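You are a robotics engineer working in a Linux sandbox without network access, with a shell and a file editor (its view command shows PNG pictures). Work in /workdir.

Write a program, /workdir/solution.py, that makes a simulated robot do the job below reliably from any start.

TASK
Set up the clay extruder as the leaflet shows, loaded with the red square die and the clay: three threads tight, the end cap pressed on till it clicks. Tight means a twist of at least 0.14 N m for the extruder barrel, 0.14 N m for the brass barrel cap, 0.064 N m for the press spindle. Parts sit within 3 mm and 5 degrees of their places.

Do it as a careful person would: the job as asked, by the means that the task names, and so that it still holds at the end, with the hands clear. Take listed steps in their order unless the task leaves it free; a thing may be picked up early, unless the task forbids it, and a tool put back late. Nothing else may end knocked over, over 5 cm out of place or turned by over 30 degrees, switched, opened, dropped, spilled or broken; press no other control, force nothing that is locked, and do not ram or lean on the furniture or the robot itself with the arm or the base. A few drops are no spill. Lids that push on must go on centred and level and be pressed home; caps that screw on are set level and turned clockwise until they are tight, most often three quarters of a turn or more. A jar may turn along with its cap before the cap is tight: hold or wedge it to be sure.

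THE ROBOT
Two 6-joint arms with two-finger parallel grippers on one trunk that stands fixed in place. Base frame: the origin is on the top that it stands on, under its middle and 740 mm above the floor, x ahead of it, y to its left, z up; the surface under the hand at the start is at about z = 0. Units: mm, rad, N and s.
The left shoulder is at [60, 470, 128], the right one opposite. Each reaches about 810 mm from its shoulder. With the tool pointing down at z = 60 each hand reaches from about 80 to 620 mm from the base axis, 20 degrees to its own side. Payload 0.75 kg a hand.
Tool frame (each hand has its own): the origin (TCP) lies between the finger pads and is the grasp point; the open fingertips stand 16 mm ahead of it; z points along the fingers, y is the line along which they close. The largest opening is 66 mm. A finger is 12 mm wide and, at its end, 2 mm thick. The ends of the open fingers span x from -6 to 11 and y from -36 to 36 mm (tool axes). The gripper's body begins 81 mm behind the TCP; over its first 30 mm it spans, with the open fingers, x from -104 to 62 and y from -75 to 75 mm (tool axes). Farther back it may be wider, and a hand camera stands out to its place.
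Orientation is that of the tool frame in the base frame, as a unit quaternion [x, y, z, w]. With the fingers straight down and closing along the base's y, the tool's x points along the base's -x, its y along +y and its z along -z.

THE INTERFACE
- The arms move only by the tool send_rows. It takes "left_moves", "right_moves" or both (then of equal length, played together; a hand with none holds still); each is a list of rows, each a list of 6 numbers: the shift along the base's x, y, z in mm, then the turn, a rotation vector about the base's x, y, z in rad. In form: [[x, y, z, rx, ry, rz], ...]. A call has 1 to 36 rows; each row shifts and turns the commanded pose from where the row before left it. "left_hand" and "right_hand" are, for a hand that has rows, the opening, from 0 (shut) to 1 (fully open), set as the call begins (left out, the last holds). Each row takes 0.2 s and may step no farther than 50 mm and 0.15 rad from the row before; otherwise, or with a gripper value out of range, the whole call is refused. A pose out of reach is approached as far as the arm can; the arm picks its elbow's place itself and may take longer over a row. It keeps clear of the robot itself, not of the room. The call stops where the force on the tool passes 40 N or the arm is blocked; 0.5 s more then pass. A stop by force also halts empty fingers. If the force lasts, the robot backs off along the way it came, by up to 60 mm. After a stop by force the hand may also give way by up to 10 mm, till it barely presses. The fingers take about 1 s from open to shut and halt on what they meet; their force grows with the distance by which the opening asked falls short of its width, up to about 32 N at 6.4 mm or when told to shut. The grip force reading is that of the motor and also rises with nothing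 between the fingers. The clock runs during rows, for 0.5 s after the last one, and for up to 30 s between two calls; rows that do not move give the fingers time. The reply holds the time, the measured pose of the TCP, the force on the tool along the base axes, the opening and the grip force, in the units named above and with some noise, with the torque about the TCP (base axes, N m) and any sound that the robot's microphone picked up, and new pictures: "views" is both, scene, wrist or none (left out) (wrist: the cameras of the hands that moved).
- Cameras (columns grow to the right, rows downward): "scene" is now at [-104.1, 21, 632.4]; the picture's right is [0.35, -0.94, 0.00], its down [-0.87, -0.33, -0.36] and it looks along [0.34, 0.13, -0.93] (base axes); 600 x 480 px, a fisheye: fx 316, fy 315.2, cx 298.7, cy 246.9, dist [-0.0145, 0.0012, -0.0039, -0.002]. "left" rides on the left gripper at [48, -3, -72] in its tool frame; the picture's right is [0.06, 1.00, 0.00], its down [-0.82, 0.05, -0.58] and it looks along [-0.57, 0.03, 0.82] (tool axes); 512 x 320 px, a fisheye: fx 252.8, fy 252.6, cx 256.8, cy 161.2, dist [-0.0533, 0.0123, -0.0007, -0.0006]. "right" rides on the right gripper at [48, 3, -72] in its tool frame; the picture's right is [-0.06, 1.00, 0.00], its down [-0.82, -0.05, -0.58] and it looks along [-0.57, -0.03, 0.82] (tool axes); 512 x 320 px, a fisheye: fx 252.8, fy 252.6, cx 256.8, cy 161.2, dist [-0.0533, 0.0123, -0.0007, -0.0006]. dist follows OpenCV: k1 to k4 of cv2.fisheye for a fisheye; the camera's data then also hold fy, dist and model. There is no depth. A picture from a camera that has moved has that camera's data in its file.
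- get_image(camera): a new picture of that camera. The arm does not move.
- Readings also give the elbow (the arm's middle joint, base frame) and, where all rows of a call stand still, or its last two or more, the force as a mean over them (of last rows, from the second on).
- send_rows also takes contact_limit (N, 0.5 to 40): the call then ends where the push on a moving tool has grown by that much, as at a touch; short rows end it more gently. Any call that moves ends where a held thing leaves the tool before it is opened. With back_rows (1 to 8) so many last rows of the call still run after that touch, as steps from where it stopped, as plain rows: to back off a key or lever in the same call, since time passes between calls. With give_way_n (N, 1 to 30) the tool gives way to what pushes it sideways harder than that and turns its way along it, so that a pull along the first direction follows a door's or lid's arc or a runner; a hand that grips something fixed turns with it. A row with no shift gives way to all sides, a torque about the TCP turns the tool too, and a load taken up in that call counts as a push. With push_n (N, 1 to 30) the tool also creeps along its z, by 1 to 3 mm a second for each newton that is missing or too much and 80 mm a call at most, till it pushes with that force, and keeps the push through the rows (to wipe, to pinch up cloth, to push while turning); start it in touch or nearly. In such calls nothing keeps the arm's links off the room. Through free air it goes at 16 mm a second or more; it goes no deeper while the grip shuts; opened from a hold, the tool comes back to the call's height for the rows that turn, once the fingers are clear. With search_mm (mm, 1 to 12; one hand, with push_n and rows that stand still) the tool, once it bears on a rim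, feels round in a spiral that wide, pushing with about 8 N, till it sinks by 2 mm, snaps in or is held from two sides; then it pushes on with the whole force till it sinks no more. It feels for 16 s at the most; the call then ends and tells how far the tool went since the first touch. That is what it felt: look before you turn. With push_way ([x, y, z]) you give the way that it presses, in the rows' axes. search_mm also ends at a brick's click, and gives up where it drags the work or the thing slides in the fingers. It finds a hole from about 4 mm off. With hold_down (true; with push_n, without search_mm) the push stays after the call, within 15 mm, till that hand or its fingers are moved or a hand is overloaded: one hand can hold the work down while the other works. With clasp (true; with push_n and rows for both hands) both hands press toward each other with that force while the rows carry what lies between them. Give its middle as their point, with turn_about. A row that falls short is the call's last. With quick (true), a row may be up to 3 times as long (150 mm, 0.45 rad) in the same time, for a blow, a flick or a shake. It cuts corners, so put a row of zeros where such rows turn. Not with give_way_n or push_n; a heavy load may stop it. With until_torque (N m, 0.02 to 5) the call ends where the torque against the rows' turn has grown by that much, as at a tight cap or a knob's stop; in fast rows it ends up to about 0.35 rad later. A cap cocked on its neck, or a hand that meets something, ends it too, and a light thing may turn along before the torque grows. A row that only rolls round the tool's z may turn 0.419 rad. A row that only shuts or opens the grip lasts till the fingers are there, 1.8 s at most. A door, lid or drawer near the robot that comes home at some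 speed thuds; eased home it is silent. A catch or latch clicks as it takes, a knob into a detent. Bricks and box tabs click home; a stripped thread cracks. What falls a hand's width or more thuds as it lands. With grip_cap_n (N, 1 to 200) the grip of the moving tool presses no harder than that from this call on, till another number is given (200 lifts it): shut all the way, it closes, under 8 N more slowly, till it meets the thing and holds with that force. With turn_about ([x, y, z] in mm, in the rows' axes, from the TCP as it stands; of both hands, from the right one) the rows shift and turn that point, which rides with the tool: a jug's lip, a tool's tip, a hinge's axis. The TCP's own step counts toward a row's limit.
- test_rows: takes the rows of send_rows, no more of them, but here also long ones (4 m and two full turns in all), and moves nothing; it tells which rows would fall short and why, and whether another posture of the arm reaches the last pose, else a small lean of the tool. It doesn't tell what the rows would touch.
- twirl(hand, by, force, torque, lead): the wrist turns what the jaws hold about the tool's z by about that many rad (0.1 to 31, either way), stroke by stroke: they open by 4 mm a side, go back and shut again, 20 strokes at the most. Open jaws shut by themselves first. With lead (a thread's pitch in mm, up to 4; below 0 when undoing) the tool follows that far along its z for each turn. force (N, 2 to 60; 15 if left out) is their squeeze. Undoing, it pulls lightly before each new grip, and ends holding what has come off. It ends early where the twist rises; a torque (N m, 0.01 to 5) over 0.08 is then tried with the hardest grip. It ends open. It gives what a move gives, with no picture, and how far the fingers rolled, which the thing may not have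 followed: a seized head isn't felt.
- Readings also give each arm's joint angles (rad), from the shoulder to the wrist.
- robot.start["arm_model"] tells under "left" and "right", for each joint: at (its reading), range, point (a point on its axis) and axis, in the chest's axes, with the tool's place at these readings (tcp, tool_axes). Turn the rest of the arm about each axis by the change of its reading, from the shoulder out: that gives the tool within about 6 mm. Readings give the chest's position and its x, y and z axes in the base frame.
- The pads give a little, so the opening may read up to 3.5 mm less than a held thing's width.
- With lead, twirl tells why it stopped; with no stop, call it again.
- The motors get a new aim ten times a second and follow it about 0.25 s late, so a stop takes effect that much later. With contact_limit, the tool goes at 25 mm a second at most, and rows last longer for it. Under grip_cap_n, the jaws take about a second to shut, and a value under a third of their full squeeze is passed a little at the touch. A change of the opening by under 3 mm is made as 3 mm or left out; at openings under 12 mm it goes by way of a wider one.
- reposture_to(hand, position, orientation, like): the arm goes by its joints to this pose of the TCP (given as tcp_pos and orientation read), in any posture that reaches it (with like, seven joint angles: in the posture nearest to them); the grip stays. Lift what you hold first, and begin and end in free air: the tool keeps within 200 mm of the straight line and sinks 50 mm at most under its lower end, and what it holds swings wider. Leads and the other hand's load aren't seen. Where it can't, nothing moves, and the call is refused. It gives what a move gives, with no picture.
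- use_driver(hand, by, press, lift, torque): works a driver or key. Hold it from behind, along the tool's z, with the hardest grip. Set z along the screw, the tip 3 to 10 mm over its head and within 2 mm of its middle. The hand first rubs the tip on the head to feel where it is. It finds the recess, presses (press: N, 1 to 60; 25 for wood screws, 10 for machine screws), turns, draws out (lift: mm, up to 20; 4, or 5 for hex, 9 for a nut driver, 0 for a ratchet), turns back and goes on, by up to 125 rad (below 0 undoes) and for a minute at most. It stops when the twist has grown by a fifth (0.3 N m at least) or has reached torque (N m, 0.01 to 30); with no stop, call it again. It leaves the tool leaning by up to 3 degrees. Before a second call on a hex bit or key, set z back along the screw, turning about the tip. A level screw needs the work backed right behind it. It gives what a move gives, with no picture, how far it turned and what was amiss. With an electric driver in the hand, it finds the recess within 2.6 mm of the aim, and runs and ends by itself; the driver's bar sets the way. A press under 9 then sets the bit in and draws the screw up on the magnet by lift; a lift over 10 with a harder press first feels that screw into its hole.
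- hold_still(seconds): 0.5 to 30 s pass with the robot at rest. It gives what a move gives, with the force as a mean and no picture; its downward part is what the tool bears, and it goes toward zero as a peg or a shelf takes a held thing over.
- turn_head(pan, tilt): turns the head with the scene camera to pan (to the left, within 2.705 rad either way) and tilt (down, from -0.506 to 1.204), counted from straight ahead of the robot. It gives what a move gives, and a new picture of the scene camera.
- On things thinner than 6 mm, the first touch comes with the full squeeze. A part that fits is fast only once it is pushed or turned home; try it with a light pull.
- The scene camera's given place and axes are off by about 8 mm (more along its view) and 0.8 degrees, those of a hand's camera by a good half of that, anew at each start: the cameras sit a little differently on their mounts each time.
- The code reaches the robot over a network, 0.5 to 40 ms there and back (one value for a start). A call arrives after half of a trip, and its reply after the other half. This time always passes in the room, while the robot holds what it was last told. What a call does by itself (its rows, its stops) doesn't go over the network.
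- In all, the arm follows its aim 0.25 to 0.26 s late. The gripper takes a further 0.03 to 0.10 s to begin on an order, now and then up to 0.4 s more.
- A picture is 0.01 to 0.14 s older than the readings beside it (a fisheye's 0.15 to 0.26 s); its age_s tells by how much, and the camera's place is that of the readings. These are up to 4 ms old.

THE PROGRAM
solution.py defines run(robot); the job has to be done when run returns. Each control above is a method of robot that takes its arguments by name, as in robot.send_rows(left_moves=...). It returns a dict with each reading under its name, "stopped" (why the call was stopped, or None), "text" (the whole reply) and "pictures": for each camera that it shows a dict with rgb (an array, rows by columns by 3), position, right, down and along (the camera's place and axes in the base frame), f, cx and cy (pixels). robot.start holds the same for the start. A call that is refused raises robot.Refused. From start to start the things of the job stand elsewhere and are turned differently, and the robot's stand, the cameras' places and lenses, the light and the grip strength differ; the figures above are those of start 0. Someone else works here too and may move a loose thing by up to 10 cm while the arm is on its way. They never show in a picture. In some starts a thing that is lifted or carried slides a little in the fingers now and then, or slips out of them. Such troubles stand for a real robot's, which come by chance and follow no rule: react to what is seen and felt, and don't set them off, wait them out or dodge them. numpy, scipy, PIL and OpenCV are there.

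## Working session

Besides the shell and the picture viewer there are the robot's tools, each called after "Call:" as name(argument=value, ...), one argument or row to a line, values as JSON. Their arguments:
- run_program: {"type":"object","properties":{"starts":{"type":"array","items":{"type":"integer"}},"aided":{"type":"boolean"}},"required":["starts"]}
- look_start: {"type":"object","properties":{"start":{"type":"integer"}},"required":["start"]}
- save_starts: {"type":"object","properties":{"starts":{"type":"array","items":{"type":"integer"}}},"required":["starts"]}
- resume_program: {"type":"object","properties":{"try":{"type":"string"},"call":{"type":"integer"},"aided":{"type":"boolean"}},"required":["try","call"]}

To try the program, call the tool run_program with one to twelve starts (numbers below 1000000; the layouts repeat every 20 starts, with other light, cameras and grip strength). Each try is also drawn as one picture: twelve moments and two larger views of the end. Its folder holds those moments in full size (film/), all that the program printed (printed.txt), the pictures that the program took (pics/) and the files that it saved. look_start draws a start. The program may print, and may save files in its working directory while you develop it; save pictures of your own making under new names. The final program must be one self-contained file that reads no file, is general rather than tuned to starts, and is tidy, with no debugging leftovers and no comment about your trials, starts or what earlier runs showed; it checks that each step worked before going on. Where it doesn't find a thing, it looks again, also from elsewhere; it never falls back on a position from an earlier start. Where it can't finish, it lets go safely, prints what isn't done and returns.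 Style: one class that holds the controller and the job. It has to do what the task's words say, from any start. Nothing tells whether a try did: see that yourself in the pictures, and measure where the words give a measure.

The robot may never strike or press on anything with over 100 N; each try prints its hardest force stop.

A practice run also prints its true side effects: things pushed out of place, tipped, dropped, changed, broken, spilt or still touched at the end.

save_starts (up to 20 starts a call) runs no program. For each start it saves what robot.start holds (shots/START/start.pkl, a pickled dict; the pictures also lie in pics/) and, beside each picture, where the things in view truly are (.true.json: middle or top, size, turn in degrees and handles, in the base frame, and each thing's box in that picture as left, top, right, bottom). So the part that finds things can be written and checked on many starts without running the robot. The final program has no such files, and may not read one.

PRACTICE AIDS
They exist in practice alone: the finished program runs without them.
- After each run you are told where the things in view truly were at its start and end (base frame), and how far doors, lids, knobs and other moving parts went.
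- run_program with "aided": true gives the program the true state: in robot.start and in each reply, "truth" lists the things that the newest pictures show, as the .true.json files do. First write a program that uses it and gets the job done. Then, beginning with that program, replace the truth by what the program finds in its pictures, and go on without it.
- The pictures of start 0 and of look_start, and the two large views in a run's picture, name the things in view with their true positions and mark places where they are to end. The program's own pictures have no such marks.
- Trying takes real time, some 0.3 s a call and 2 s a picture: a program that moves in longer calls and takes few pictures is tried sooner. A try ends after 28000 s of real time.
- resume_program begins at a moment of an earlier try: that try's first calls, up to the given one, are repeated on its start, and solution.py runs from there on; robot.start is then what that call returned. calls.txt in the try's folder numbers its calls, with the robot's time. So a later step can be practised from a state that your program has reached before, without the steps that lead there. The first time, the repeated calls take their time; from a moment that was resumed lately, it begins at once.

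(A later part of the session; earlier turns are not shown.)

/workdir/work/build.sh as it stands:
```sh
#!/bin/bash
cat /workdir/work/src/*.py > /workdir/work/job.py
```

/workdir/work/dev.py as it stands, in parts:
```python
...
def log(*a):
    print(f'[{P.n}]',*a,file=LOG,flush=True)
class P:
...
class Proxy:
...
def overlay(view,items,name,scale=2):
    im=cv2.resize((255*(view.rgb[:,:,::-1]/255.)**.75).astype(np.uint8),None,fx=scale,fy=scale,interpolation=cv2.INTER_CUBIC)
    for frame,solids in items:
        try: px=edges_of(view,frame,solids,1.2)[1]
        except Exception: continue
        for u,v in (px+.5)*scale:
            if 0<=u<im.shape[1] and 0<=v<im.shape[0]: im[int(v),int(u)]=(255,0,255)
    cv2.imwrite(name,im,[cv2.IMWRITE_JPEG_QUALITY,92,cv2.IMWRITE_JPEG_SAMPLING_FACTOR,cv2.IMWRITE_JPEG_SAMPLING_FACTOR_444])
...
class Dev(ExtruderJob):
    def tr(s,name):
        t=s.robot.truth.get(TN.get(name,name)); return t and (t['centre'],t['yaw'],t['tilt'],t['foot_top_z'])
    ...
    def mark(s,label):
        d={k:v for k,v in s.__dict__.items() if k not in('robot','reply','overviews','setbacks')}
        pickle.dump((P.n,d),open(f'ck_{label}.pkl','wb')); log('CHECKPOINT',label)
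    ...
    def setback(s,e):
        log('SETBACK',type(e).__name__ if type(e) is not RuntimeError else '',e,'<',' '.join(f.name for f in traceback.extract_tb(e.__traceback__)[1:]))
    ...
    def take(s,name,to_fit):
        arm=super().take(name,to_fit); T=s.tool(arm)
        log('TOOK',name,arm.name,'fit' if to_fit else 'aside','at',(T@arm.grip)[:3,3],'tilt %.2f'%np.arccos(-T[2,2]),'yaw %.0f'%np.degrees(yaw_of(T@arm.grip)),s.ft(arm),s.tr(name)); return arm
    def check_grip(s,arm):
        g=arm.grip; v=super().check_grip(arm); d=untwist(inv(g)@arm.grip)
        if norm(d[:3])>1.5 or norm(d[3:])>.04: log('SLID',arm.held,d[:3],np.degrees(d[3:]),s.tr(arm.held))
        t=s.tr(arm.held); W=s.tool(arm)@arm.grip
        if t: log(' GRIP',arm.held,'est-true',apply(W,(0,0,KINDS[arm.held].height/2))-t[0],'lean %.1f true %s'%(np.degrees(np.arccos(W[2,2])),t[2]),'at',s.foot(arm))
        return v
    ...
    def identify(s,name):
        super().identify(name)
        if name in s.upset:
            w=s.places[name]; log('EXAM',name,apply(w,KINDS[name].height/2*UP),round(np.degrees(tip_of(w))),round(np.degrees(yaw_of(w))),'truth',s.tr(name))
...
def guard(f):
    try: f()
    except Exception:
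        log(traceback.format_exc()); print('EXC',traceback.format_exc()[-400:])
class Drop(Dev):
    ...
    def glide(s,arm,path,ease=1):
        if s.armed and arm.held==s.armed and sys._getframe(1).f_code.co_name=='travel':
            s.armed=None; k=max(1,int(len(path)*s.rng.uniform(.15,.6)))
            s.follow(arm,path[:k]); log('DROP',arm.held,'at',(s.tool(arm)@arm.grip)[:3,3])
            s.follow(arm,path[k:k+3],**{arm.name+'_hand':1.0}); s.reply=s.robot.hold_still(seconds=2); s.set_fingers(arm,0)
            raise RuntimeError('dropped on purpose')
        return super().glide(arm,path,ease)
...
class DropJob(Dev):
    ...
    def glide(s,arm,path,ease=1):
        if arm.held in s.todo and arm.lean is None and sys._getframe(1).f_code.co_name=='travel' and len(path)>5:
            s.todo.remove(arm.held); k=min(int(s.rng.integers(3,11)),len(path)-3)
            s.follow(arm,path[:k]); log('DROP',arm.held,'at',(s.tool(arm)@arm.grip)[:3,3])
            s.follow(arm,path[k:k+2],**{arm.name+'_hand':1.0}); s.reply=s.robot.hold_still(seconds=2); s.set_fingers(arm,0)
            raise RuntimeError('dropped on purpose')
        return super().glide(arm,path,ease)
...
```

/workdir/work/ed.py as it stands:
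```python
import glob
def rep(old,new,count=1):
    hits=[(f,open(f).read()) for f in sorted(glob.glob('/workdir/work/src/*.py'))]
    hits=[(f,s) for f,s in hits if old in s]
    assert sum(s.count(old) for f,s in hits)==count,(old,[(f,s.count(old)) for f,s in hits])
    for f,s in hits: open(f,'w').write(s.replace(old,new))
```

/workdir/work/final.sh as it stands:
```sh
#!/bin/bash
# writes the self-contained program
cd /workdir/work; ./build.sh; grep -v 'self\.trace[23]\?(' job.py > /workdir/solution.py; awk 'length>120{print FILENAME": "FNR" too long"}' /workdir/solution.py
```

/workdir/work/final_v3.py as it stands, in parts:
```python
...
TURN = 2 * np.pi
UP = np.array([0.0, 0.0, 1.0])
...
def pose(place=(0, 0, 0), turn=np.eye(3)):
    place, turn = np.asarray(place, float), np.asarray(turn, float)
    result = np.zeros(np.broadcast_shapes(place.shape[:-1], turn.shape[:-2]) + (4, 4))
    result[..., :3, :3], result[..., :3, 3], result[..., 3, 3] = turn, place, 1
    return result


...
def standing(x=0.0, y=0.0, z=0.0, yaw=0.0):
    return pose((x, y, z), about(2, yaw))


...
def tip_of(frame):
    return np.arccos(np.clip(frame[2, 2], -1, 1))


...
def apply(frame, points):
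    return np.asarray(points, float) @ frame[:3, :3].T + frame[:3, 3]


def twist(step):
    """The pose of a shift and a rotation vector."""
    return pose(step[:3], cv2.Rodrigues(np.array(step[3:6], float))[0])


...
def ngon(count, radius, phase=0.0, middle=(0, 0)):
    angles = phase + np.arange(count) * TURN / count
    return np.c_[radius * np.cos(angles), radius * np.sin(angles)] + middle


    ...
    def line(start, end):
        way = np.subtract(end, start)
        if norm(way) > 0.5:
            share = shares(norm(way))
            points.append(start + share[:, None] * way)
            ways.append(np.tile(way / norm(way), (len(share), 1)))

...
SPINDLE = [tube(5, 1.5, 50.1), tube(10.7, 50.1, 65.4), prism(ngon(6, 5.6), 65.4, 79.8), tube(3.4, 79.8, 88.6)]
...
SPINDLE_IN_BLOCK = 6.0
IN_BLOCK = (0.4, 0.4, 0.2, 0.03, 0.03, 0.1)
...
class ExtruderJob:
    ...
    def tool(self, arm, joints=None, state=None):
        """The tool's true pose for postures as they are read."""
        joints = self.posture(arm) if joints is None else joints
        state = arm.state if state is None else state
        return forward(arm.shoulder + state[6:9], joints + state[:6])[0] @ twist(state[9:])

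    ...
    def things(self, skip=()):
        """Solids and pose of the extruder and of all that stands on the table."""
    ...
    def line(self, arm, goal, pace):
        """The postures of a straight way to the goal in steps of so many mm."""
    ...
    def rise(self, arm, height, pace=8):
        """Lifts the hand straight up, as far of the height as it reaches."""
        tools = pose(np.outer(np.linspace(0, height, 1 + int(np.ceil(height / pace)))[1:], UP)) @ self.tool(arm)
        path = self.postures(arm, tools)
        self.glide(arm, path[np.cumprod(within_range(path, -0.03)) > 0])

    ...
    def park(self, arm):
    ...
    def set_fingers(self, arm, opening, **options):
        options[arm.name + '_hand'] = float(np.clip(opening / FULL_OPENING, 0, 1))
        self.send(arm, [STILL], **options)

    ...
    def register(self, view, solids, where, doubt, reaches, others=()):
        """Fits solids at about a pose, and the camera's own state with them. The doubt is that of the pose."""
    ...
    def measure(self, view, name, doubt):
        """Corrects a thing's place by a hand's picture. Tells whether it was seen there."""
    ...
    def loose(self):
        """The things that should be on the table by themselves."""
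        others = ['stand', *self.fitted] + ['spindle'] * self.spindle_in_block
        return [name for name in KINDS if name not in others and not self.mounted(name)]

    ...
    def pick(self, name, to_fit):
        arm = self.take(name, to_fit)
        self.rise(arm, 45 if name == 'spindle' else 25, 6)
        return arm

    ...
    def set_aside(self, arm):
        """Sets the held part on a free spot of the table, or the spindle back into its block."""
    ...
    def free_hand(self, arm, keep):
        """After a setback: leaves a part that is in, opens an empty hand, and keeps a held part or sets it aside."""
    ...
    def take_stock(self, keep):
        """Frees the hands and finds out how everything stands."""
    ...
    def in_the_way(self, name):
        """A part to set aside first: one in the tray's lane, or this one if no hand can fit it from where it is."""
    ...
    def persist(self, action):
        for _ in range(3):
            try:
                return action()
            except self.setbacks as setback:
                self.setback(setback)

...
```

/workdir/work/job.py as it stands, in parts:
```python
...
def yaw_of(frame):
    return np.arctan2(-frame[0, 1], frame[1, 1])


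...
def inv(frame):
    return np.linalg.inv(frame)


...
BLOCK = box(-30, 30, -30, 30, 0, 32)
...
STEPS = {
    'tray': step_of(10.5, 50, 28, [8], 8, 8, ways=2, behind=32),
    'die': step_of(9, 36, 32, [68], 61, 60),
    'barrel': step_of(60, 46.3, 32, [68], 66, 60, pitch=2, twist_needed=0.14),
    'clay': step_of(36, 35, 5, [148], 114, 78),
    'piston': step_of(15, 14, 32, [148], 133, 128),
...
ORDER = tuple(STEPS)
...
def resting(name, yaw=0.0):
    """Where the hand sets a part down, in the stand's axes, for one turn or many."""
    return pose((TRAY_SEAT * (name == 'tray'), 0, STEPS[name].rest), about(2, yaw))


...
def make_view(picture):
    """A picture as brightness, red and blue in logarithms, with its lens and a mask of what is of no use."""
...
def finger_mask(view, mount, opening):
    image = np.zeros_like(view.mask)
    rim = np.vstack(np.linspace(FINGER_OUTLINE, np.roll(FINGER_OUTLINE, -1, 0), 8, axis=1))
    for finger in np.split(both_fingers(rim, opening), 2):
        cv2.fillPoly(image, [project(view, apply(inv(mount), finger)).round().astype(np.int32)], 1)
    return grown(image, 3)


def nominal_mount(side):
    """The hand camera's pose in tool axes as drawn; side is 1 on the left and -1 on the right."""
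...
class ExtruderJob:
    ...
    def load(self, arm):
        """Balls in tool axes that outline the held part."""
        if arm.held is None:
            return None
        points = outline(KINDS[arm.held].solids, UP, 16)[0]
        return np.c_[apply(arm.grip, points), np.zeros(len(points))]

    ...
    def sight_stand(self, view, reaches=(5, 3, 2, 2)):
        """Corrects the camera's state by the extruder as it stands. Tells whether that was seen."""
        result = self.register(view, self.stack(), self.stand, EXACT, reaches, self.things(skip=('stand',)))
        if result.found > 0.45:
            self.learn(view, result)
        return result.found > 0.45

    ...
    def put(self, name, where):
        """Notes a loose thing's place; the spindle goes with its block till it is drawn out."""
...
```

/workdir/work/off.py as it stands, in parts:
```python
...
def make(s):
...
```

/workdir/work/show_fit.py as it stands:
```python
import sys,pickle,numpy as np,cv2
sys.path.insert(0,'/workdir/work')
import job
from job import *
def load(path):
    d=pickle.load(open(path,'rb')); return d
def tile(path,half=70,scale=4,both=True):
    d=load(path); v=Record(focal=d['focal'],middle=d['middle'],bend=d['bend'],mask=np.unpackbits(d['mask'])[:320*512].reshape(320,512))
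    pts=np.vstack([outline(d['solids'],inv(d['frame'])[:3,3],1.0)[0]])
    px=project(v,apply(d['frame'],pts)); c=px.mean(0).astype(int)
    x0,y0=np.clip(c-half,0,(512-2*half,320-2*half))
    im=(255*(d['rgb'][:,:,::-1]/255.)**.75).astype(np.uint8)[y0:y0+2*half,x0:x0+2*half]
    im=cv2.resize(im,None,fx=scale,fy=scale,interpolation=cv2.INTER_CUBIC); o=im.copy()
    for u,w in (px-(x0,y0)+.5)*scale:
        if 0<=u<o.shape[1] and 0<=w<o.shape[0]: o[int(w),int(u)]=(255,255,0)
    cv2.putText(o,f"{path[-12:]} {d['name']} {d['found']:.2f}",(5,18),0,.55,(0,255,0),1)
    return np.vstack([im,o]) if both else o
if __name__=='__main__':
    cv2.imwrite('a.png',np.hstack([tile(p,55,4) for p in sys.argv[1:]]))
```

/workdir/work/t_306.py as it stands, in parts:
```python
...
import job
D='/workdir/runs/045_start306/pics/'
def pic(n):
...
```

View /workdir/work/a.png

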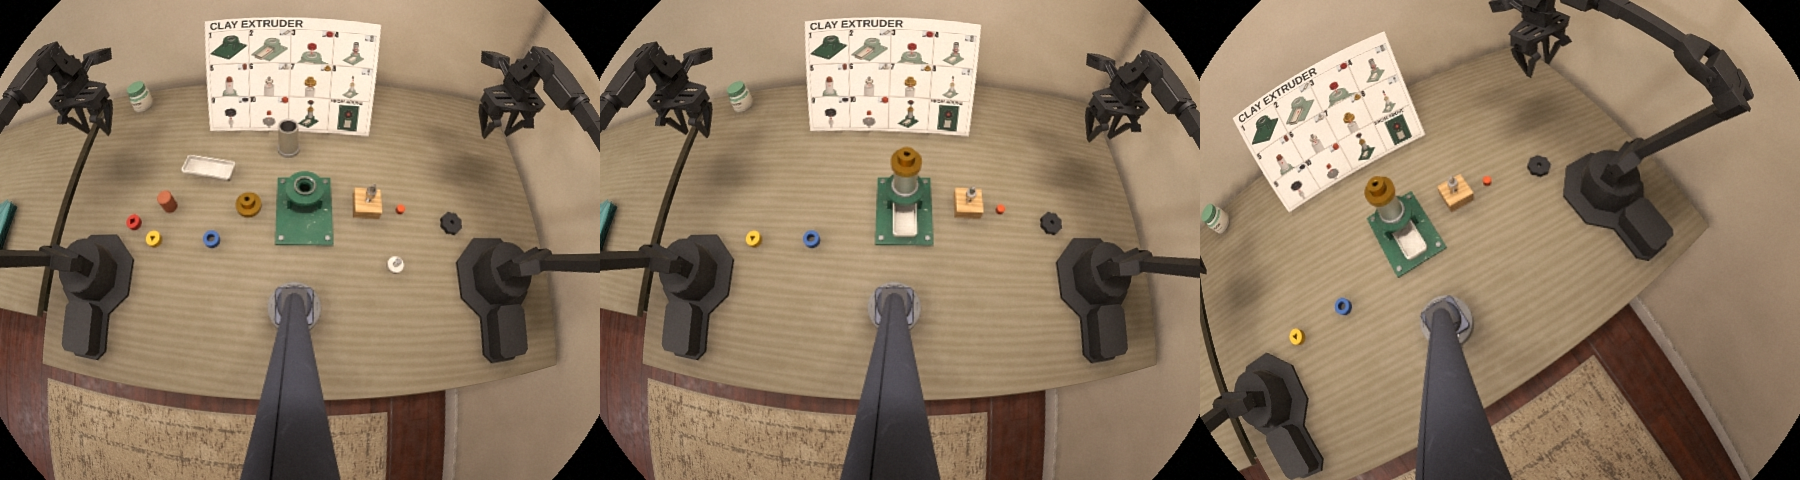

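```bash
cd /workdir/work && cat > e21.py <<'E'
from ed import rep
rep("""IN_BLOCK = (0.4, 0.4, 0.2, 0.03, 0.03, 0.1)
""","""IN_BLOCK = (0.4, 0.4, 0.2, 0.03, 0.03, 0.1)
LEANS_IN_BLOCK = [pose(19 * UP) @ twist((0, 0, 0, *lean, 0)) @ standing(z=SPINDLE_IN_BLOCK - 19)
                  for lean in [(0, 0), *ngon(8, 0.1)]]
""")
rep("""    @staticmethod
    def turned_right(""","""    def measure_in_block(self, view):
        \"\"\"Corrects the spindle's place in its block, where it can lean to any side. Tells whether it was seen.\"\"\"
        others = self.things(skip=('spindle',))
        results = [self.register(view, SPINDLE, self.places['block'] @ lean, IN_BLOCK, (4, 3, 2, 2), others)
                   for lean in LEANS_IN_BLOCK]
        results[0].merit += 0.08
        self.trace4(results)
        self.places['spindle'] = max(results, key=lambda result: result.merit).pose
        return self.measure(view, 'spindle', IN_BLOCK)

    @staticmethod
    def turned_right(""")
rep("if subject != name and not self.measure(view, name, IN_BLOCK):","if subject != name and not self.measure_in_block(view):")
rep('''        """Drops the place of a thing that was not seen there, unless it is fast on the extruder."""
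''','''        """Drops the place of a thing that was not seen there, unless it is fast on the extruder.

        Now and then a spindle that is found nowhere else is taken to be in its block after all.
        """
''')
rep("""            self.refuted.append((name, self.places.pop(name)))
""","""            self.refuted.append((name, self.places.pop(name)))
            self.spindle_in_block |= name == 'spindle' and sum(other == name for other, _ in self.refuted) % 4 == 0
""")
rep("for attempt in range(14):","for attempt in range(20):")
E
python3 e21.py && sed -i 's/trace\[23\]/trace[234]/' final.sh && cat >> dev.py <<'E'
def _t4(s,results):
    t=s.tr('spindle'); best=max(results,key=lambda r:r.merit)
    log('LEANS merit',[round(float(r.merit),2) for r in results],'found',[round(float(r.found),2) for r in results],'tip %.1f'%np.degrees(tip_of(best.pose)),'err',t and apply(best.pose,45*UP)-t[0],'true tilt',t and t[2])
Dev.trace4=_t4
class BlockDrop(Drop):
    """dev test: lets the spindle fall back into its block"""
    def go(s,count):
        rng=np.random.default_rng(int(abs(s.reply['left_tcp_pos'][0]*1000))); name='spindle'
        for k in range(count):
            tossed=False
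            for attempt in range(8):
                try:
                    if not s.informed:
                        s.take_stock(keep=False); s.informed=True
                    if not tossed and s.spindle_in_block:
                        arm=s.take(name,False); s.rise(arm,rng.uniform(8,30),6); a=rng.uniform(0,TURN)
                        s.glide(arm,s.line(arm,pose(rng.uniform(0,6)*np.r_[np.cos(a),np.sin(a),0])@s.tool(arm),3))
                        log('DROP',name,'at',(s.tool(arm)@arm.grip)[:3,3]); s.set_fingers(arm,50); s.rise(arm,70); tossed=True
                        arm.held=None; s.upset.add(name); s.dropped.add(name); s.spindle_in_block=True; s.informed=False; continue
                    s.mark(f'{P.n}'); log('ADVANCE',name,'t',s.reply['t'])
                    if name in s.upset and name in s.loose(): s.identify(name)
                    arm=s.pick(name,s.in_the_way(name) is None); s.check_grip(arm); s.set_aside(arm)
                    if s.spindle_in_block and tossed: log('RESULT',name,attempt,s.tr(name),s.tr('block')); break
                except s.setbacks as e:
                    s.setback(e); s.informed=False
        for arm in s.arms:
            s.persist(lambda: s.free_hand(arm,keep=False)); s.persist(lambda: s.park(arm))
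E
./build.sh; cat > /workdir/solution.py <<'F'
import sys; sys.path.insert(0,'/workdir/work')
from dev import *
def run(robot):
    guard(lambda: BlockDrop(Proxy(robot)).go(4))
F
python3 -c "import dev" && rm -f log.txt
```

```text
(no output)
```

Call:
run_program(
  starts=[266,261,263,269],
  aided=true,
)

```text
start 266: the program ran to its end; ended at 406 s after 269 calls; force stops 0; side effects: none; picture: runs/046_start266/film.png
truly, at the start (base frame, mm): catch tray middle [339.0, 213.0, 9.0], turned 167.0 degrees; square die middle [193.0, 384.0, 9.0], turned 63.0 degrees; terracotta clay roll middle [237.0, 296.0, 25.0], turned -158.0 degrees; piston middle [95.0, -214.0, 16.0], turned -163.0 degrees; hand wheel middle [198.0, -371.0, 7.0], turned 172.0 degrees; extruder barrel middle [400.0, 18.0, 44.0], turned -86.0 degrees; brass barrel cap middle [235.0, 105.0, 18.0], turned -162.0 degrees; press spindle middle [237.0, -160.0, 51.0], turned -93.0 degrees; end cap middle [230.0, -243.0, 8.0], turned -150.0 degrees; spindle block middle [237.0, -160.0, 16.0], turned -93.0 degrees; round die middle [150.0, 180.0, 9.0], turned -90.0 degrees; leaflet middle [554.0, 16.0, 133.0], turned -92.0 degrees; triangle die middle [150.0, 320.0, 9.0], turned -90.0 degrees
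truly, at the end (base frame, mm): catch tray middle [339.0, 213.0, 9.0], turned 167.0 degrees; square die middle [193.0, 384.0, 9.0], turned 63.0 degrees; terracotta clay roll middle [237.0, 296.0, 25.0], turned -158.0 degrees; piston middle [95.0, -214.0, 16.0], turned -163.0 degrees; hand wheel middle [198.0, -371.0, 7.0], turned 172.0 degrees; extruder barrel middle [400.0, 18.0, 44.0], turned -86.0 degrees; brass barrel cap middle [235.0, 105.0, 18.0], turned -162.0 degrees; press spindle middle [236.0, -168.0, 51.0], turned -94.0 degrees; end cap middle [230.0, -243.0, 8.0], turned -150.0 degrees; triangle die middle [150.0, 320.0, 9.0], turned -90.0 degrees; spindle block middle [236.0, -168.0, 16.0], turned -92.0 degrees; round die middle [150.0, 180.0, 9.0], turned -90.0 degrees; celadon glaze jar middle [610.0, 480.0, 43.0], turned -110.0 degrees

start 261: the program ran to its end; ended at 1245 s after 544 calls; force stops 0; side effects: none; picture: runs/046_start261/film.png
truly, at the start (base frame, mm): catch tray middle [144.0, 117.0, 9.0], turned 73.0 degrees; square die middle [208.0, -134.0, 9.0], turned -69.0 degrees; terracotta clay roll middle [415.0, 202.0, 25.0], turned -61.0 degrees; piston middle [442.0, 136.0, 16.0], turned 45.0 degrees; hand wheel middle [483.0, -290.0, 7.0], turned 161.0 degrees; extruder barrel middle [341.0, 272.0, 44.0], turned 76.0 degrees; brass barrel cap middle [147.0, -333.0, 18.0], turned 125.0 degrees; press spindle middle [445.0, -102.0, 51.0], turned -84.0 degrees; end cap middle [126.0, -131.0, 8.0], turned -121.0 degrees; round die middle [250.0, 180.0, 9.0], turned -90.0 degrees; spindle block middle [445.0, -102.0, 16.0], turned -84.0 degrees; leaflet middle [626.0, 91.0, 133.0], turned -91.0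 degrees; triangle die middle [250.0, 320.0, 9.0], turned -90.0 degrees
truly, at the end (base frame, mm): catch tray middle [144.0, 117.0, 9.0], turned 73.0 degrees; square die middle [208.0, -134.0, 9.0], turned -69.0 degrees; terracotta clay roll middle [415.0, 202.0, 25.0], turned -61.0 degrees; piston middle [442.0, 136.0, 16.0], turned 45.0 degrees; hand wheel middle [483.0, -290.0, 7.0], turned 161.0 degrees; extruder barrel middle [341.0, 272.0, 44.0], turned 76.0 degrees; brass barrel cap middle [147.0, -333.0, 18.0], turned 125.0 degrees; press spindle middle [445.0, -102.0, 51.0], turned -53.0 degrees; end cap middle [126.0, -131.0, 8.0], turned -121.0 degrees; triangle die middle [250.0, 320.0, 9.0], turned -90.0 degrees; round die middle [250.0, 180.0, 9.0], turned -90.0 degrees; spindle block middle [444.0, -103.0, 16.0], turned -89.0 degrees

start 263: the program ran to its end; ended at 474 s after 297 calls; force stops 0; side effects: none; picture: runs/046_start263/film.png
truly, at the start (base frame, mm): catch tray middle [188.0, 175.0, 9.0], turned 18.0 degrees; square die middle [391.0, 212.0, 9.0], turned -61.0 degrees; terracotta clay roll middle [454.0, 61.0, 25.0], turned 78.0 degrees; piston middle [169.0, -59.0, 16.0], turned 50.0 degrees; hand wheel middle [490.0, -275.0, 7.0], turned -99.0 degrees; extruder barrel middle [455.0, 408.0, 44.0], turned 38.0 degrees; brass barrel cap middle [141.0, -322.0, 18.0], turned -40.0 degrees; press spindle middle [400.0, -35.0, 51.0], turned -120.0 degrees; end cap middle [436.0, -165.0, 8.0], turned -2.0 degrees; spindle block middle [400.0, -35.0, 16.0], turned -120.0 degrees; round die middle [250.0, 280.0, 9.0], turned -90.0 degrees; leaflet middle [639.0, 128.0, 133.0], turned -88.0 degrees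; triangle die middle [250.0, 420.0, 9.0], turned -90.0 degrees
truly, at the end (base frame, mm): catch tray middle [188.0, 175.0, 9.0], turned 18.0 degrees; square die middle [391.0, 212.0, 9.0], turned -61.0 degrees; terracotta clay roll middle [454.0, 61.0, 25.0], turned 78.0 degrees; piston middle [169.0, -59.0, 16.0], turned 50.0 degrees; hand wheel middle [490.0, -275.0, 7.0], turned -99.0 degrees; extruder barrel middle [455.0, 408.0, 44.0], turned 38.0 degrees; brass barrel cap middle [141.0, -322.0, 18.0], turned -40.0 degrees; press spindle middle [395.0, -41.0, 51.0], turned -146.0 degrees; end cap middle [436.0, -165.0, 8.0], turned -2.0 degrees; triangle die middle [250.0, 420.0, 9.0], turned -90.0 degrees; round die middle [250.0, 280.0, 9.0], turned -90.0 degrees; spindle block middle [395.0, -42.0, 16.0], turned -119.0 degrees

start 269: the program ran to its end; ended at 405 s after 262 calls; force stops 0; side effects: none; picture: runs/046_start269/film.png
truly, at the start (base frame, mm): catch tray middle [359.0, 196.0, 9.0], turned -113.0 degrees; square die middle [255.0, 424.0, 9.0], turned 168.0 degrees; terracotta clay roll middle [114.0, 295.0, 25.0], turned 95.0 degrees; piston middle [136.0, 184.0, 16.0], turned 70.0 degrees; hand wheel middle [335.0, -240.0, 7.0], turned 127.0 degrees; extruder barrel middle [405.0, -74.0, 44.0], turned 157.0 degrees; brass barrel cap middle [112.0, 46.0, 18.0], turned 95.0 degrees; press spindle middle [237.0, -155.0, 51.0], turned -110.0 degrees; end cap middle [232.0, -228.0, 8.0], turned -55.0 degrees; spindle block middle [237.0, -155.0, 16.0], turned -110.0 degrees; round die middle [200.0, 230.0, 9.0], turned -90.0 degrees; leaflet middle [577.0, -66.0, 133.0], turned -93.0 degrees; triangle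 die middle [200.0, 370.0, 9.0], turned -90.0 degrees
truly, at the end (base frame, mm): catch tray middle [359.0, 196.0, 9.0], turned -113.0 degrees; square die middle [255.0, 424.0, 9.0], turned 168.0 degrees; terracotta clay roll middle [114.0, 295.0, 25.0], turned 95.0 degrees; piston middle [136.0, 184.0, 16.0], turned 70.0 degrees; hand wheel middle [335.0, -240.0, 7.0], turned 127.0 degrees; extruder barrel middle [405.0, -74.0, 44.0], turned 157.0 degrees; brass barrel cap middle [112.0, 46.0, 18.0], turned 95.0 degrees; press spindle middle [239.0, -151.0, 51.0], turned -127.0 degrees; end cap middle [232.0, -228.0, 8.0], turned -55.0 degrees; triangle die middle [200.0, 370.0, 9.0], turned -90.0 degrees; round die middle [200.0, 230.0, 9.0], turned -90.0 degrees; spindle block middle [239.0, -152.0, 16.0], turned -111.0 degrees; celadon glaze jar middle [660.0, 530.0, 43.0], turned -110.0 degrees
```

```bash
cd /workdir/work && for s in 266 261 263 269; do echo == $s; grep -E "LEANS|SETBACK|DROP|RESULT|EXAM|UPSET|Trace" ../runs/046_start$s/log.txt | sed -E 's/ found \[[^]]*\]//; s/ <.*//; s/0\.([0-9]+)/.\1/g; s/array//g' | cut -c1-150 | head -48; done
```

```text
== 266
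[43] LEANS merit [.6, .29, .28, .3, .34, .26, .29, .23, .2] tip .3 err [-2.9 -1.  -0. ] true tilt 0
[47] LEANS merit [.57, .28, .22, .21, .31, .3, .21, .24, .27] tip .1 err [-2.9 -.4 -0. ] true tilt 0
[55] DROP spindle at [ 232.  -163.3   22.1]
[64] UPSET spindle (([ 232.4, -161.6,   5.3]), 0, -3) truth ([236.0, -163.0, 51.0], -93.0, 0, [6.0, 95.0])
[68] LEANS merit [.61, .33, .28, .22, .36, .25, .26, .25, .3] tip .5 err [-3.1  .4 -0. ] true tilt 0
[72] LEANS merit [.69, .32, .27, .22, .27, .24, .3, .2, .33] tip .4 err [-3.1  .3 -0. ] true tilt 0
[94] RESULT spindle 1 ([235.0, -163.0, 51.0], -94.0, 0, [6.0, 95.0]) ([236.0, -163.0, 16.0], -92.0, 0, [.0, 32.0])
[98] LEANS merit [.54, .31, .29, .21, .35, .26, .26, .32, .26] tip .3 err [-2.9 -1.  -0. ] true tilt 0
[102] LEANS merit [.61, .26, .23, .19, .33, .31, .25, .22, .24] tip .3 err [-2.8 -.7 -0. ] true tilt 0
[109] DROP spindle at [ 233.7 -164.5   16.9]
[118] UPSET spindle (([ 231.9, -164. ,   5.3]), 0, -3) truth ([236.0, -164.0, 51.0], -92.0, 0, [6.0, 95.0])
[122] LEANS merit [.6, .33, .3, .2, .35, .24, .27, .27, .32] tip .4 err [-3.5 -.6 -0. ] true tilt 0
[126] LEANS merit [.72, .25, .26, .23, .28, .24, .31, .2, .3] tip .3 err [-3.8 -.4 -0. ] true tilt 0
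[145] RESULT spindle 1 ([235.0, -165.0, 51.0], -94.0, 0, [6.0, 95.0]) ([236.0, -165.0, 16.0], -92.0, 0, [.0, 32.0])
[149] LEANS merit [.64, .26, .29, .2, .31, .22, .29, .28, .29] tip .1 err [-3.1 -.5 -0. ] true tilt 0
[153] LEANS merit [.61, .3, .26, .28, .29, .21, .24, .22, .24] tip .3 err [-3.3 -.5 -0. ] true tilt 0
[167] DROP spindle at [ 231.8 -166.3   17.8]
[176] UPSET spindle (([ 231. , -165.1,   5.3]), 0, -3) truth ([236.0, -166.0, 51.0], -93.0, 0, [6.0, 95.0])
[180] LEANS merit [.59, .37, .29, .16, .3, .25, .27, .27, .32] tip .8 err [-3.7  .1 -0. ] true tilt 0
[184] LEANS merit [.69, .29, .27, .23, .24, .23, .2, .23, .25] tip .5 err [-3.9  .1 -0. ] true tilt 0
[206] RESULT spindle 1 ([236.0, -165.0, 51.0], -95.0, 0, [6.0, 95.0]) ([235.0, -166.0, 16.0], -92.0, 0, [.0, 32.0])
[210] LEANS merit [.58, .3, .33, .27, .33, .21, .24, .24, .21] tip .8 err [-4.  -.9 -0. ] true tilt 0
[214] LEANS merit [.63, .28, .26, .23, .3, .2, .24, .2, .25] tip .3 err [-4.2 -.7 -0. ] true tilt 0
[222] DROP spindle at [ 232.5 -168.2   26. ]
[231] UPSET spindle (([ 231.6, -167.4,   5.3]), 0, -3) truth ([236.0, -168.0, 51.0], -92.0, 0, [6.0, 95.0])
[235] LEANS merit [.57, .34, .34, .21, .32, .27, .26, .27, .32] tip .6 err [-3.4  .1 -0. ] true tilt 0
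[239] LEANS merit [.7, .24, .25, .25, .22, .18, .24, .23, .25] tip .4 err [-3.5 -.2 -0. ] true tilt 0
[264] RESULT spindle 1 ([236.0, -168.0, 51.0], -94.0, 0, [6.0, 95.0]) ([236.0, -168.0, 16.0], -92.0, 0, [.0, 32.0])
== 261
[43] LEANS merit [.56, .24, .24, .22, .4, .37, .23, .24, .22] tip .3 err [-2.4 -4.1 -0. ] true tilt 0
[47] LEANS merit [.49, .24, .22, .17, .29, .26, .19, .21, .21] tip .1 err [-2.  -4.7 -0. ] true tilt 0
[55] DROP spindle at [ 441.1 -109.3   12.1]
[64] UPSET spindle (([ 444.6, -108.6,   5.3]), 0, 4) truth ([444.0, -105.0, 51.0], -84.0, 0, [6.0, 95.0])
[68] LEANS merit [.61, .18, .21, .19, .28, .28, .29, .16, .27] tip .6 err [-1.7 -3.  -0. ] true tilt 0
[72] LEANS merit [.64, .17, .16, .19, .25, .2, .17, .23, .26] tip .7 err [-2.2 -3.8 -0. ] true tilt 0
[91] RESULT spindle 1 ([445.0, -104.0, 51.0], -73.0, 0, [6.0, 95.0]) ([445.0, -105.0, 16.0], -85.0, 0, [.0, 32.0])
[95] LEANS merit [.47, .3, .24, .28, .31, .24, .17, .21, .24] tip .2 err [-2.8 -4.5 -0. ] true tilt 0
[99] LEANS merit [.41, .23, .23, .17, .23, .21, .19, .22, .25] tip .3 err [-2.6 -4.9 -0. ] true tilt 0
[99] SETBACK  the spindle is not in its block
[108] UPSET spindle (([125.8,  99.5,  10. ]), 84, 162) truth ([445.0, -104.0, 51.0], -73.0, 0, [6.0, 95.0])
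[110] EXAM spindle [12.7 108.1  12.9] 89 -15 truth ([445.0, -104.0, 51.0], -73.0, 0, [6.0, 95.0])
[110] SETBACK  the spindle cannot be gripped where it stands
[121] UPSET spindle None truth ([445.0, -104.0, 51.0], -73.0, 0, [6.0, 95.0])
[157] SETBACK KeyError 'spindle'
[168] UPSET spindle (([ -41.3, -541.2,   10. ]), 84, -1) truth ([445.0, -104.0, 51.0], -73.0, 0, [6.0, 95.0])
[175] SETBACK  the spindle is not where it seemed to be
[185] UPSET spindle None truth ([445.0, -104.0, 51.0], -73.0, 0, [6.0, 95.0])
[220] SETBACK KeyError 'spindle'
[231] UPSET spindle None truth ([445.0, -104.0, 51.0], -73.0, 0, [6.0, 95.0])
[266] SETBACK KeyError 'spindle'
[277] UPSET spindle None truth ([445.0, -104.0, 51.0], -73.0, 0, [6.0, 95.0])
[312] SETBACK KeyError 'spindle'
[323] UPSET spindle None truth ([445.0, -104.0, 51.0], -73.0, 0, [6.0, 95.0])
[358] SETBACK KeyError 'spindle'
[369] UPSET spindle None truth ([445.0, -104.0, 51.0], -73.0, 0, [6.0, 95.0])
[400] SETBACK  the spindle is not where it seemed to be
[406] UPSET spindle (([ 444.8, -107.3,   5.3]), 0, 4) truth ([445.0, -104.0, 51.0], -73.0, 0, [6.0, 95.0])
[410] LEANS merit [.54, .21, .29, .31, .3, .26, .26, .18, .23] tip .6 err [-3.5 -4.  -0. ] true tilt 0
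[414] LEANS merit [.42, .23, .23, .25, .22, .21, .24, .23, .2] tip .6 err [-2.8 -4.7 -0. ] true tilt 0
[424] DROP spindle at [ 441.5 -11.9   24.4]
[433] UPSET spindle (([ 444.9, -107.8,   5.3]), 0, 4) truth ([445.0, -104.0, 51.0], -7.0, 0, [6.0, 95.0])
[437] LEANS merit [.51, .25, .19, .16, .23, .23, .2, .21, .22] tip .3 err [-2.2 -4.5 -0. ] true tilt 0
[441] LEANS merit [.52, .18, .15, .19, .17, .18, .14, .18, .24] tip .0 err [-2.2 -4.9 -0. ] true tilt 0
[469] RESULT spindle 2 ([448.0, -101.0, 51.0], -56.0, 0, [6.0, 95.0]) ([447.0, -102.0, 16.0], -85.0, 0, [.0, 32.0])
[473] LEANS merit [.5, .25, .19, .19, .23, .22, .18, .23, .21] tip .9 err [-2.5 -5.2 -0. ] true tilt 0
[477] LEANS merit [.46, .24, .23, .27, .21, .2, .23, .19, .25] tip 1.2 err [-2.3 -5.1 -0. ] true tilt 0
[485] DROP spindle at [ 438.9 -108.7   13.4]
[494] UPSET spindle (([ 443.5, -106.4,   5.3]), 0, 5) truth ([443.0, -104.0, 51.0], -54.0, 0, [6.0, 95.0])
[498] LEANS merit [.53, .21, .19, .17, .29, .26, .21, .25, .33] tip .9 err [-2.4 -3.3 -0. ] true tilt 0
[502] LEANS merit [.47, .19, .19, .19, .21, .16, .17, .23, .25] tip .4 err [-2.5 -3.6 -0. ] true tilt 0
[539] RESULT spindle 1 ([445.0, -102.0, 51.0], -53.0, 0, [6.0, 95.0]) ([444.0, -103.0, 16.0], -89.0, 0, [.0, 32.0])
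== 263
[43] LEANS merit [.55, .3, .26, .22, .28, .26, .24, .26, .25] tip .2 err [ 9.8 -7.8 -0. ] true tilt 0
[47] LEANS merit [.6, .22, .25, .21, .18, .23, .2, .22, .22] tip .2 err [ 9.6 -8.2 -0. ] true tilt 0
[56] DROP spindle at [409.7 -46.3  15. ]
[65] UPSET spindle (([411.3, -45.1,  5.3]), 0, -28) truth ([40.0, -38.0, 51.0], -119.0, 0, [6.0, 95.0])
[69] LEANS merit [.55, .38, .33, .4, .4, .28, .25, .38, .41] tip .6 err [ 8.8 -6.3  0. ] true tilt 0
[73] LEANS merit [.68, .28, .44, .46, .22, .26, .32, .33, .21] tip .1 err [ 9.  -6.2  0. ] true tilt 0
[98] RESULT spindle 1 ([402.0, -4.0, 51.0], -119.0, 0, [6.0, 95.0]) ([401.0, -4.0, 16.0], -12.0, 0, [.0, 32.0])
[103] LEANS merit [.59, .36, .33, .31, .29, .33, .19, .26, .25] tip .4 err [ 8.8 -8.2 -0. ] true tilt 0
[107] LEANS merit [.53, .23, .26, .22, .24, .22, .18, .21, .26] tip .4 err [ 8.6 -8.2 -0. ] true tilt 0
[116] DROP spindle at [407.1 -49.2   9.9]
[125] UPSET spindle (([411.5, -49.6,  5.3]), 0, -28) truth ([399.0, -42.0, 51.0], -117.0, 0, [6.0, 95.0])
[129] LEANS merit [.6, .33, .4, .24, .23, .19, .5, .31, .36] tip .3 err [ 9.8 -5.9 -0. ] true tilt 0
[133] LEANS merit [.66, .28, .4, .26, .26, .25, .36, .36, .34] tip .7 err [10. -6. -0.] true tilt 0
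[164] RESULT spindle 1 ([397.0, -41.0, 51.0], -127.0, 0, [6.0, 95.0]) ([397.0, -41.0, 16.0], -119.0, 0, [.0, 32.0])
[169] LEANS merit [.51, .29, .27, .25, .25, .27, .23, .22, .21] tip .3 err [ 9.  -7.8 -0. ] true tilt 0
[173] LEANS merit [.53, .2, .26, .26, .19, .22, .19, .2, .26] tip .2 err [ 9.  -8.1 -0. ] true tilt 0
[182] DROP spindle at [405.1 -48.1  2.2]
[191] UPSET spindle (([407.7, -49.1,  5.3]), 0, -27) truth ([396.0, -4.0, 51.0], -128.0, 0, [6.0, 95.0])
[195] LEANS merit [.61, .22, .33, .27, .41, .43, .44, .4, .29] tip .7 err [10. -7. -0.] true tilt 0
[199] LEANS merit [.7, .22, .21, .39, .38, .24, .49, .35, .24] tip .7 err [10.  -7.3  0. ] true tilt 0
[227] RESULT spindle 1 ([396.0, -42.0, 51.0], -136.0, 0, [6.0, 95.0]) ([396.0, -41.0, 16.0], -119.0, 0, [.0, 32.0])
[232] LEANS merit [.54, .22, .23, .28, .31, .28, .25, .27, .18] tip 1.0 err [ 9.7 -7.5 -0. ] true tilt 0
[236] LEANS merit [.5, .26, .23, .22, .24, .24, .18, .19, .26] tip .8 err [ 9.7 -7.8 -0. ] true tilt 0
[248] DROP spindle at [407.1 -48.4  26.7]
[257] UPSET spindle (([407.5, -49.5,  5.3]), 0, -27) truth ([398.0, -41.0, 51.0], -138.0, 0, [6.0, 95.0])
[261] LEANS merit [.62, .22, .36, .35, .4, .39, .29, .24, .27] tip .3 err [ 8.4 -6.8  0. ] true tilt 0
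[265] LEANS merit [.54, .2, .34, .32, .34, .19, .24, .27, .21] tip .4 err [ 8.2 -7.   0. ] true tilt 0
[292] RESULT spindle 1 ([395.0, -41.0, 51.0], -146.0, 0, [6.0, 95.0]) ([395.0, -42.0, 16.0], -119.0, 0, [.0, 32.0])
== 269
[43] LEANS merit [.59, .3, .3, .26, .38, .3, .29, .24, .26] tip .5 err [-.4  5.8 -0. ] true tilt 0
[47] LEANS merit [.57, .26, .27, .27, .27, .29, .2, .26, .31] tip .1 err [-.4  5.5 -0. ] true tilt 0
[55] DROP spindle at [ 236.5 -151.3   27.2]
[64] UPSET spindle (([ 235. , -148.7,   5.3]), 0, -21) truth ([237.0, -156.0, 51.0], -115.0, 0, [6.0, 95.0])
[68] LEANS merit [.58, .43, .29, .29, .28, .28, .22, .27, .37] tip 1.1 err [-.7  5.9 -0. ] true tilt 0
[72] LEANS merit [.69, .33, .22, .2, .2, .2, .16, .14, .3] tip .7 err [-.5  6.2 -0. ] true tilt 0
[93] RESULT spindle 1 ([237.0, -156.0, 51.0], -111.0, 0, [6.0, 95.0]) ([236.0, -156.0, 16.0], -11.0, 0, [.0, 32.0])
[97] LEANS merit [.49, .33, .3, .21, .34, .33, .24, .25, .22] tip .8 err [-.7  5.2 -0. ] true tilt 0
[101] LEANS merit [.56, .28, .28, .26, .32, .28, .21, .26, .21] tip .7 err [-.8  5.3 -0. ] true tilt 0
[110] DROP spindle at [ 233.7 -15.8   15.8]
[119] UPSET spindle (([ 234.5, -15.1,   5.3]), 0, -21) truth ([236.0, -156.0, 51.0], -116.0, 0, [6.0, 95.0])
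[123] LEANS merit [.49, .35, .31, .25, .27, .25, .23, .26, .34] tip .3 err [-.3  5.1 -0. ] true tilt 0
[127] LEANS merit [.66, .27, .2, .2, .23, .23, .18, .21, .25] tip .1 err [-.6  4.9  0. ] true tilt 0
[148] RESULT spindle 1 ([237.0, -156.0, 51.0], -126.0, 0, [6.0, 95.0]) ([236.0, -156.0, 16.0], -11.0, 0, [.0, 32.0])
[152] LEANS merit [.58, .35, .32, .41, .33, .26, .28, .27, .26] tip 1.3 err [-.2  5.  -0. ] true tilt 0
[156] LEANS merit [.52, .25, .26, .22, .26, .24, .2, .26, .25] tip 1.2 err [-.7  5.7 -0. ] true tilt 0
[163] DROP spindle at [ 237.1 -149.8   24.5]
[172] UPSET spindle (([ 237. , -149.7,   5.3]), 0, -21) truth ([238.0, -155.0, 51.0], -125.0, 0, [6.0, 95.0])
[176] LEANS merit [.51, .32, .34, .26, .22, .25, .21, .3, .29] tip .3 err [-1.   5.2  0. ] true tilt 0
[180] LEANS merit [.56, .22, .21, .24, .22, .29, .2, .19, .25] tip .2 err [-1.   5.1  0. ] true tilt 0
[200] RESULT spindle 1 ([238.0, -153.0, 51.0], -127.0, 0, [6.0, 95.0]) ([239.0, -154.0, 16.0], -11.0, 0, [.0, 32.0])
[204] LEANS merit [.54, .29, .27, .22, .28, .34, .24, .26, .22] tip .4 err [ .2  4.7 -0. ] true tilt 0
[208] LEANS merit [.52, .29, .24, .22, .26, .27, .21, .27, .25] tip .4 err [-.1  4.6 -0. ] true tilt 0
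[216] DROP spindle at [ 238.5 -149.5   27.3]
[225] UPSET spindle (([ 237.8, -147.8,   5.3]), 0, -21) truth ([239.0, -154.0, 51.0], -128.0, 0, [6.0, 95.0])
[229] LEANS merit [.51, .33, .24, .25, .28, .22, .25, .27, .36] tip 1.2 err [-.7  5.1 -0. ] true tilt 0
[233] LEANS merit [.57, .24, .22, .17, .34, .22, .17, .16, .21] tip .5 err [-.7  5.4  0. ] true tilt 0
[257] RESULT spindle 1 ([239.0, -151.0, 51.0], -127.0, 0, [6.0, 95.0]) ([239.0, -152.0, 16.0], -111.0, 0, [.0, 32.0])
```

```bash
cd /workdir/work && for s in 266 261 263 269; do grep -E "LEANS" ../runs/046_start$s/log.txt | sed -E 's/.*found \[([0-9.]+),.*/\1/' | tr '\n' ' '; echo; done; grep -E "^\[99\]" ../runs/046_start261/log.txt | cut -c1-150; cat show2.py | head -30; grep -n "press spindle" -o ../runs/045_start306/*.txt | head -2
```

```text
0.74 0.7 0.77 0.8 0.7 0.71 0.81 0.85 0.75 0.73 0.78 0.84 0.74 0.76 0.7 0.84 
0.68 0.62 0.79 0.74 0.57 0.49 0.68 0.52 0.7 0.69 0.6 0.6 0.73 0.66 
0.69 0.76 0.71 0.85 0.71 0.69 0.77 0.82 0.63 0.64 0.74 0.85 0.72 0.65 0.79 0.69 
0.74 0.66 0.69 0.82 0.63 0.71 0.64 0.75 0.72 0.58 0.64 0.68 0.63 0.65 0.65 0.66 
[99]  fit 99_1 sight_stand found 0.76 merit 0.59 moved [-0.1  0.6  0.2] [ 0.1 -0.  -0. ]
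[99]  fit 99_2 measure found 0.91 merit 0.72 moved [ 0.2 -0.5  0.4] [-0.  -0.1 -0.1]
[99]  fit 99_3 measure_in_block found 0.49 merit 0.33 moved [ 0.2  0.1 -0. ] [-0.3  0.   2.8]
[99]  fit 99_4 measure_in_block found 0.35 merit 0.23 moved [-0.   0.1 -0. ] [-1.1 -1.1  0.7]
[99]  fit 99_5 measure_in_block found 0.34 merit 0.23 moved [ 0. -0.  0.] [-0.4  0.1  3.4]
[99]  fit 99_6 measure_in_block found 0.25 merit 0.17 moved [-0. -0. -0.] [-0.7 -0.7  1.6]
[99]  fit 99_7 measure_in_block found 0.35 merit 0.23 moved [0.1 0.1 0. ] [ 0.   0.8 -2.2]
[99]  fit 99_8 measure_in_block found 0.28 merit 0.21 moved [0.1 0.  0. ] [0.6 1.1 0.9]
[99]  fit 99_9 measure_in_block found 0.29 merit 0.19 moved [ 0.  -0.1  0. ] [ 1.1 -0.3  0.6]
[99]  fit 99_10 measure_in_block found 0.34 merit 0.22 moved [ 0.1  0.1 -0. ] [-0.5  0.6 -1.7]
[99]  fit 99_11 measure_in_block found 0.40 merit 0.25 moved [0.2 0.2 0. ] [-1.4  0.8 -0.3]
[99] LEANS merit [0.41, 0.23, 0.23, 0.17, 0.23, 0.21, 0.19, 0.22, 0.25] found [0.49, 0.35, 0.34, 0.25, 0.35, 0.28, 0.29, 0.34, 0.4] tip 0.3 err [-2.6 
[99]  fit 99_12 measure found 0.51 merit 0.38 moved [ 0.2  0.  -0. ] [ 0.  -0.1  3.3]
[99]  fit 99_13 measure found 0.48 merit 0.35 moved [ 0.  0. -0.] [-0.3  0.1 -0.8]
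[99] SETBACK  the spindle is not in its block < take take examine
import sys
from show_fit import *
def tile2(path,at,half=45,scale=7):
    d=load(path); v=Record(focal=d['focal'],middle=d['middle'],bend=d['bend'],mask=np.unpackbits(d['mask'])[:320*512].reshape(320,512))
    px=edges_of(v,d['frame'],d['solids'],1.0,d['blockers'])[1]
    c=project(v,apply(d['frame'],np.array(at,float))).astype(int)
    x0,y0=np.clip(c-half,0,(512-2*half,320-2*half))
    im=(255*(d['rgb'][:,:,::-1]/255.)**.75).astype(np.uint8)[y0:y0+2*half,x0:x0+2*half]
    o=cv2.resize(im,None,fx=scale,fy=scale,interpolation=cv2.INTER_CUBIC)
    for u,w in (px-(x0,y0)+.5)*scale:
        cv2.circle(o,(int(u),int(w)),1,(255,0,0),-1)
    cv2.putText(o,f"{path[-12:]} {d['name']} {d['found']:.2f}",(5,18),0,.55,(0,255,0),1)
    return o
if __name__=='__main__':
    cv2.imwrite('a.png',np.hstack([tile2(p,(0,0,66)) for p in sys.argv[1:]]))
```

```bash
cd /workdir/work && export OMP_NUM_THREADS=1 OPENBLAS_NUM_THREADS=1 && cat > t_306b.py <<'E'
from off import *
import job
from dev import overlay
D='/workdir/runs/045_start306/pics/'
def pic(n):
    p=json.load(open(D+n+'.json')); p['rgb']=cv2.imread(D+n+'.png')[:,:,::-1].copy(); return p
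ims=[]
for n,b in (('434_right',(237,-160)),('457_right',(235,-159))):
    j=make(6)
    for k in ORDER[:6]:
        j.fitted[k]=standing(*resting(k)[:2,3],STEPS[k].seat); del j.places[k]
    v=job.make_view(pic(n)); v.eye=Record(state=np.zeros(6),cov=np.diag([9,9,9,.05,.05,.05])**2); v.camera=lambda s:v.given@twist(s)
    v.mask|=finger_mask(v,nominal_mount(-1),66)
    print(j.sight_stand(v,(9,7,5,3,2,2)))
    j.places['block']=standing(*b,0,yaw_of(j.places['block'])); print(j.measure(v,'block',(8,8,.2,.002,.002,.1)),j.places['block'][:3,3]); j.put('block',j.places['block'])
    j.trace4=lambda rs: print([(round(float(r.merit),2),round(float(r.found),2),round(np.degrees(tip_of(r.pose)))) for r in rs])
    print(j.measure_in_block(v),j.places['spindle'][:3,3]-j.places['block'][:3,3],np.degrees(tip_of(j.places['spindle'])))
    c=inv(v.camera(v.eye.state)); overlay(v,[(c@j.places['spindle'],SPINDLE),(c@j.places['block'],[BLOCK])],'a.jpg',5)
    ims.append(cv2.imread('a.jpg')[:550,950:1650])
cv2.imwrite('a.png',np.hstack(ims))
E
python3 t_306b.py; rm -f log.txt f0*.pkl
```

```text
True
True [ 237.3 -160.3   -0.1]
[(0.6, 0.69, 1), (0.3, 0.39, 6), (0.23, 0.34, 4), (0.3, 0.45, 5), (0.28, 0.39, 6), (0.18, 0.27, 5), (0.32, 0.5, 6), (0.34, 0.46, 6), (0.27, 0.38, 6)]
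True [-0.1 -0.   6. ] 0.5746432186953476
True
True [ 238.  -162.9   -0. ]
[(0.33, 0.38, 1), (0.3, 0.48, 6), (0.22, 0.28, 6), (0.26, 0.38, 5), (0.21, 0.27, 7), (0.17, 0.29, 5), (0.19, 0.28, 6), (0.26, 0.35, 7), (0.48, 0.7, 6)]
True [ 0.7 -0.9  6. ] 6.30086108470897
```

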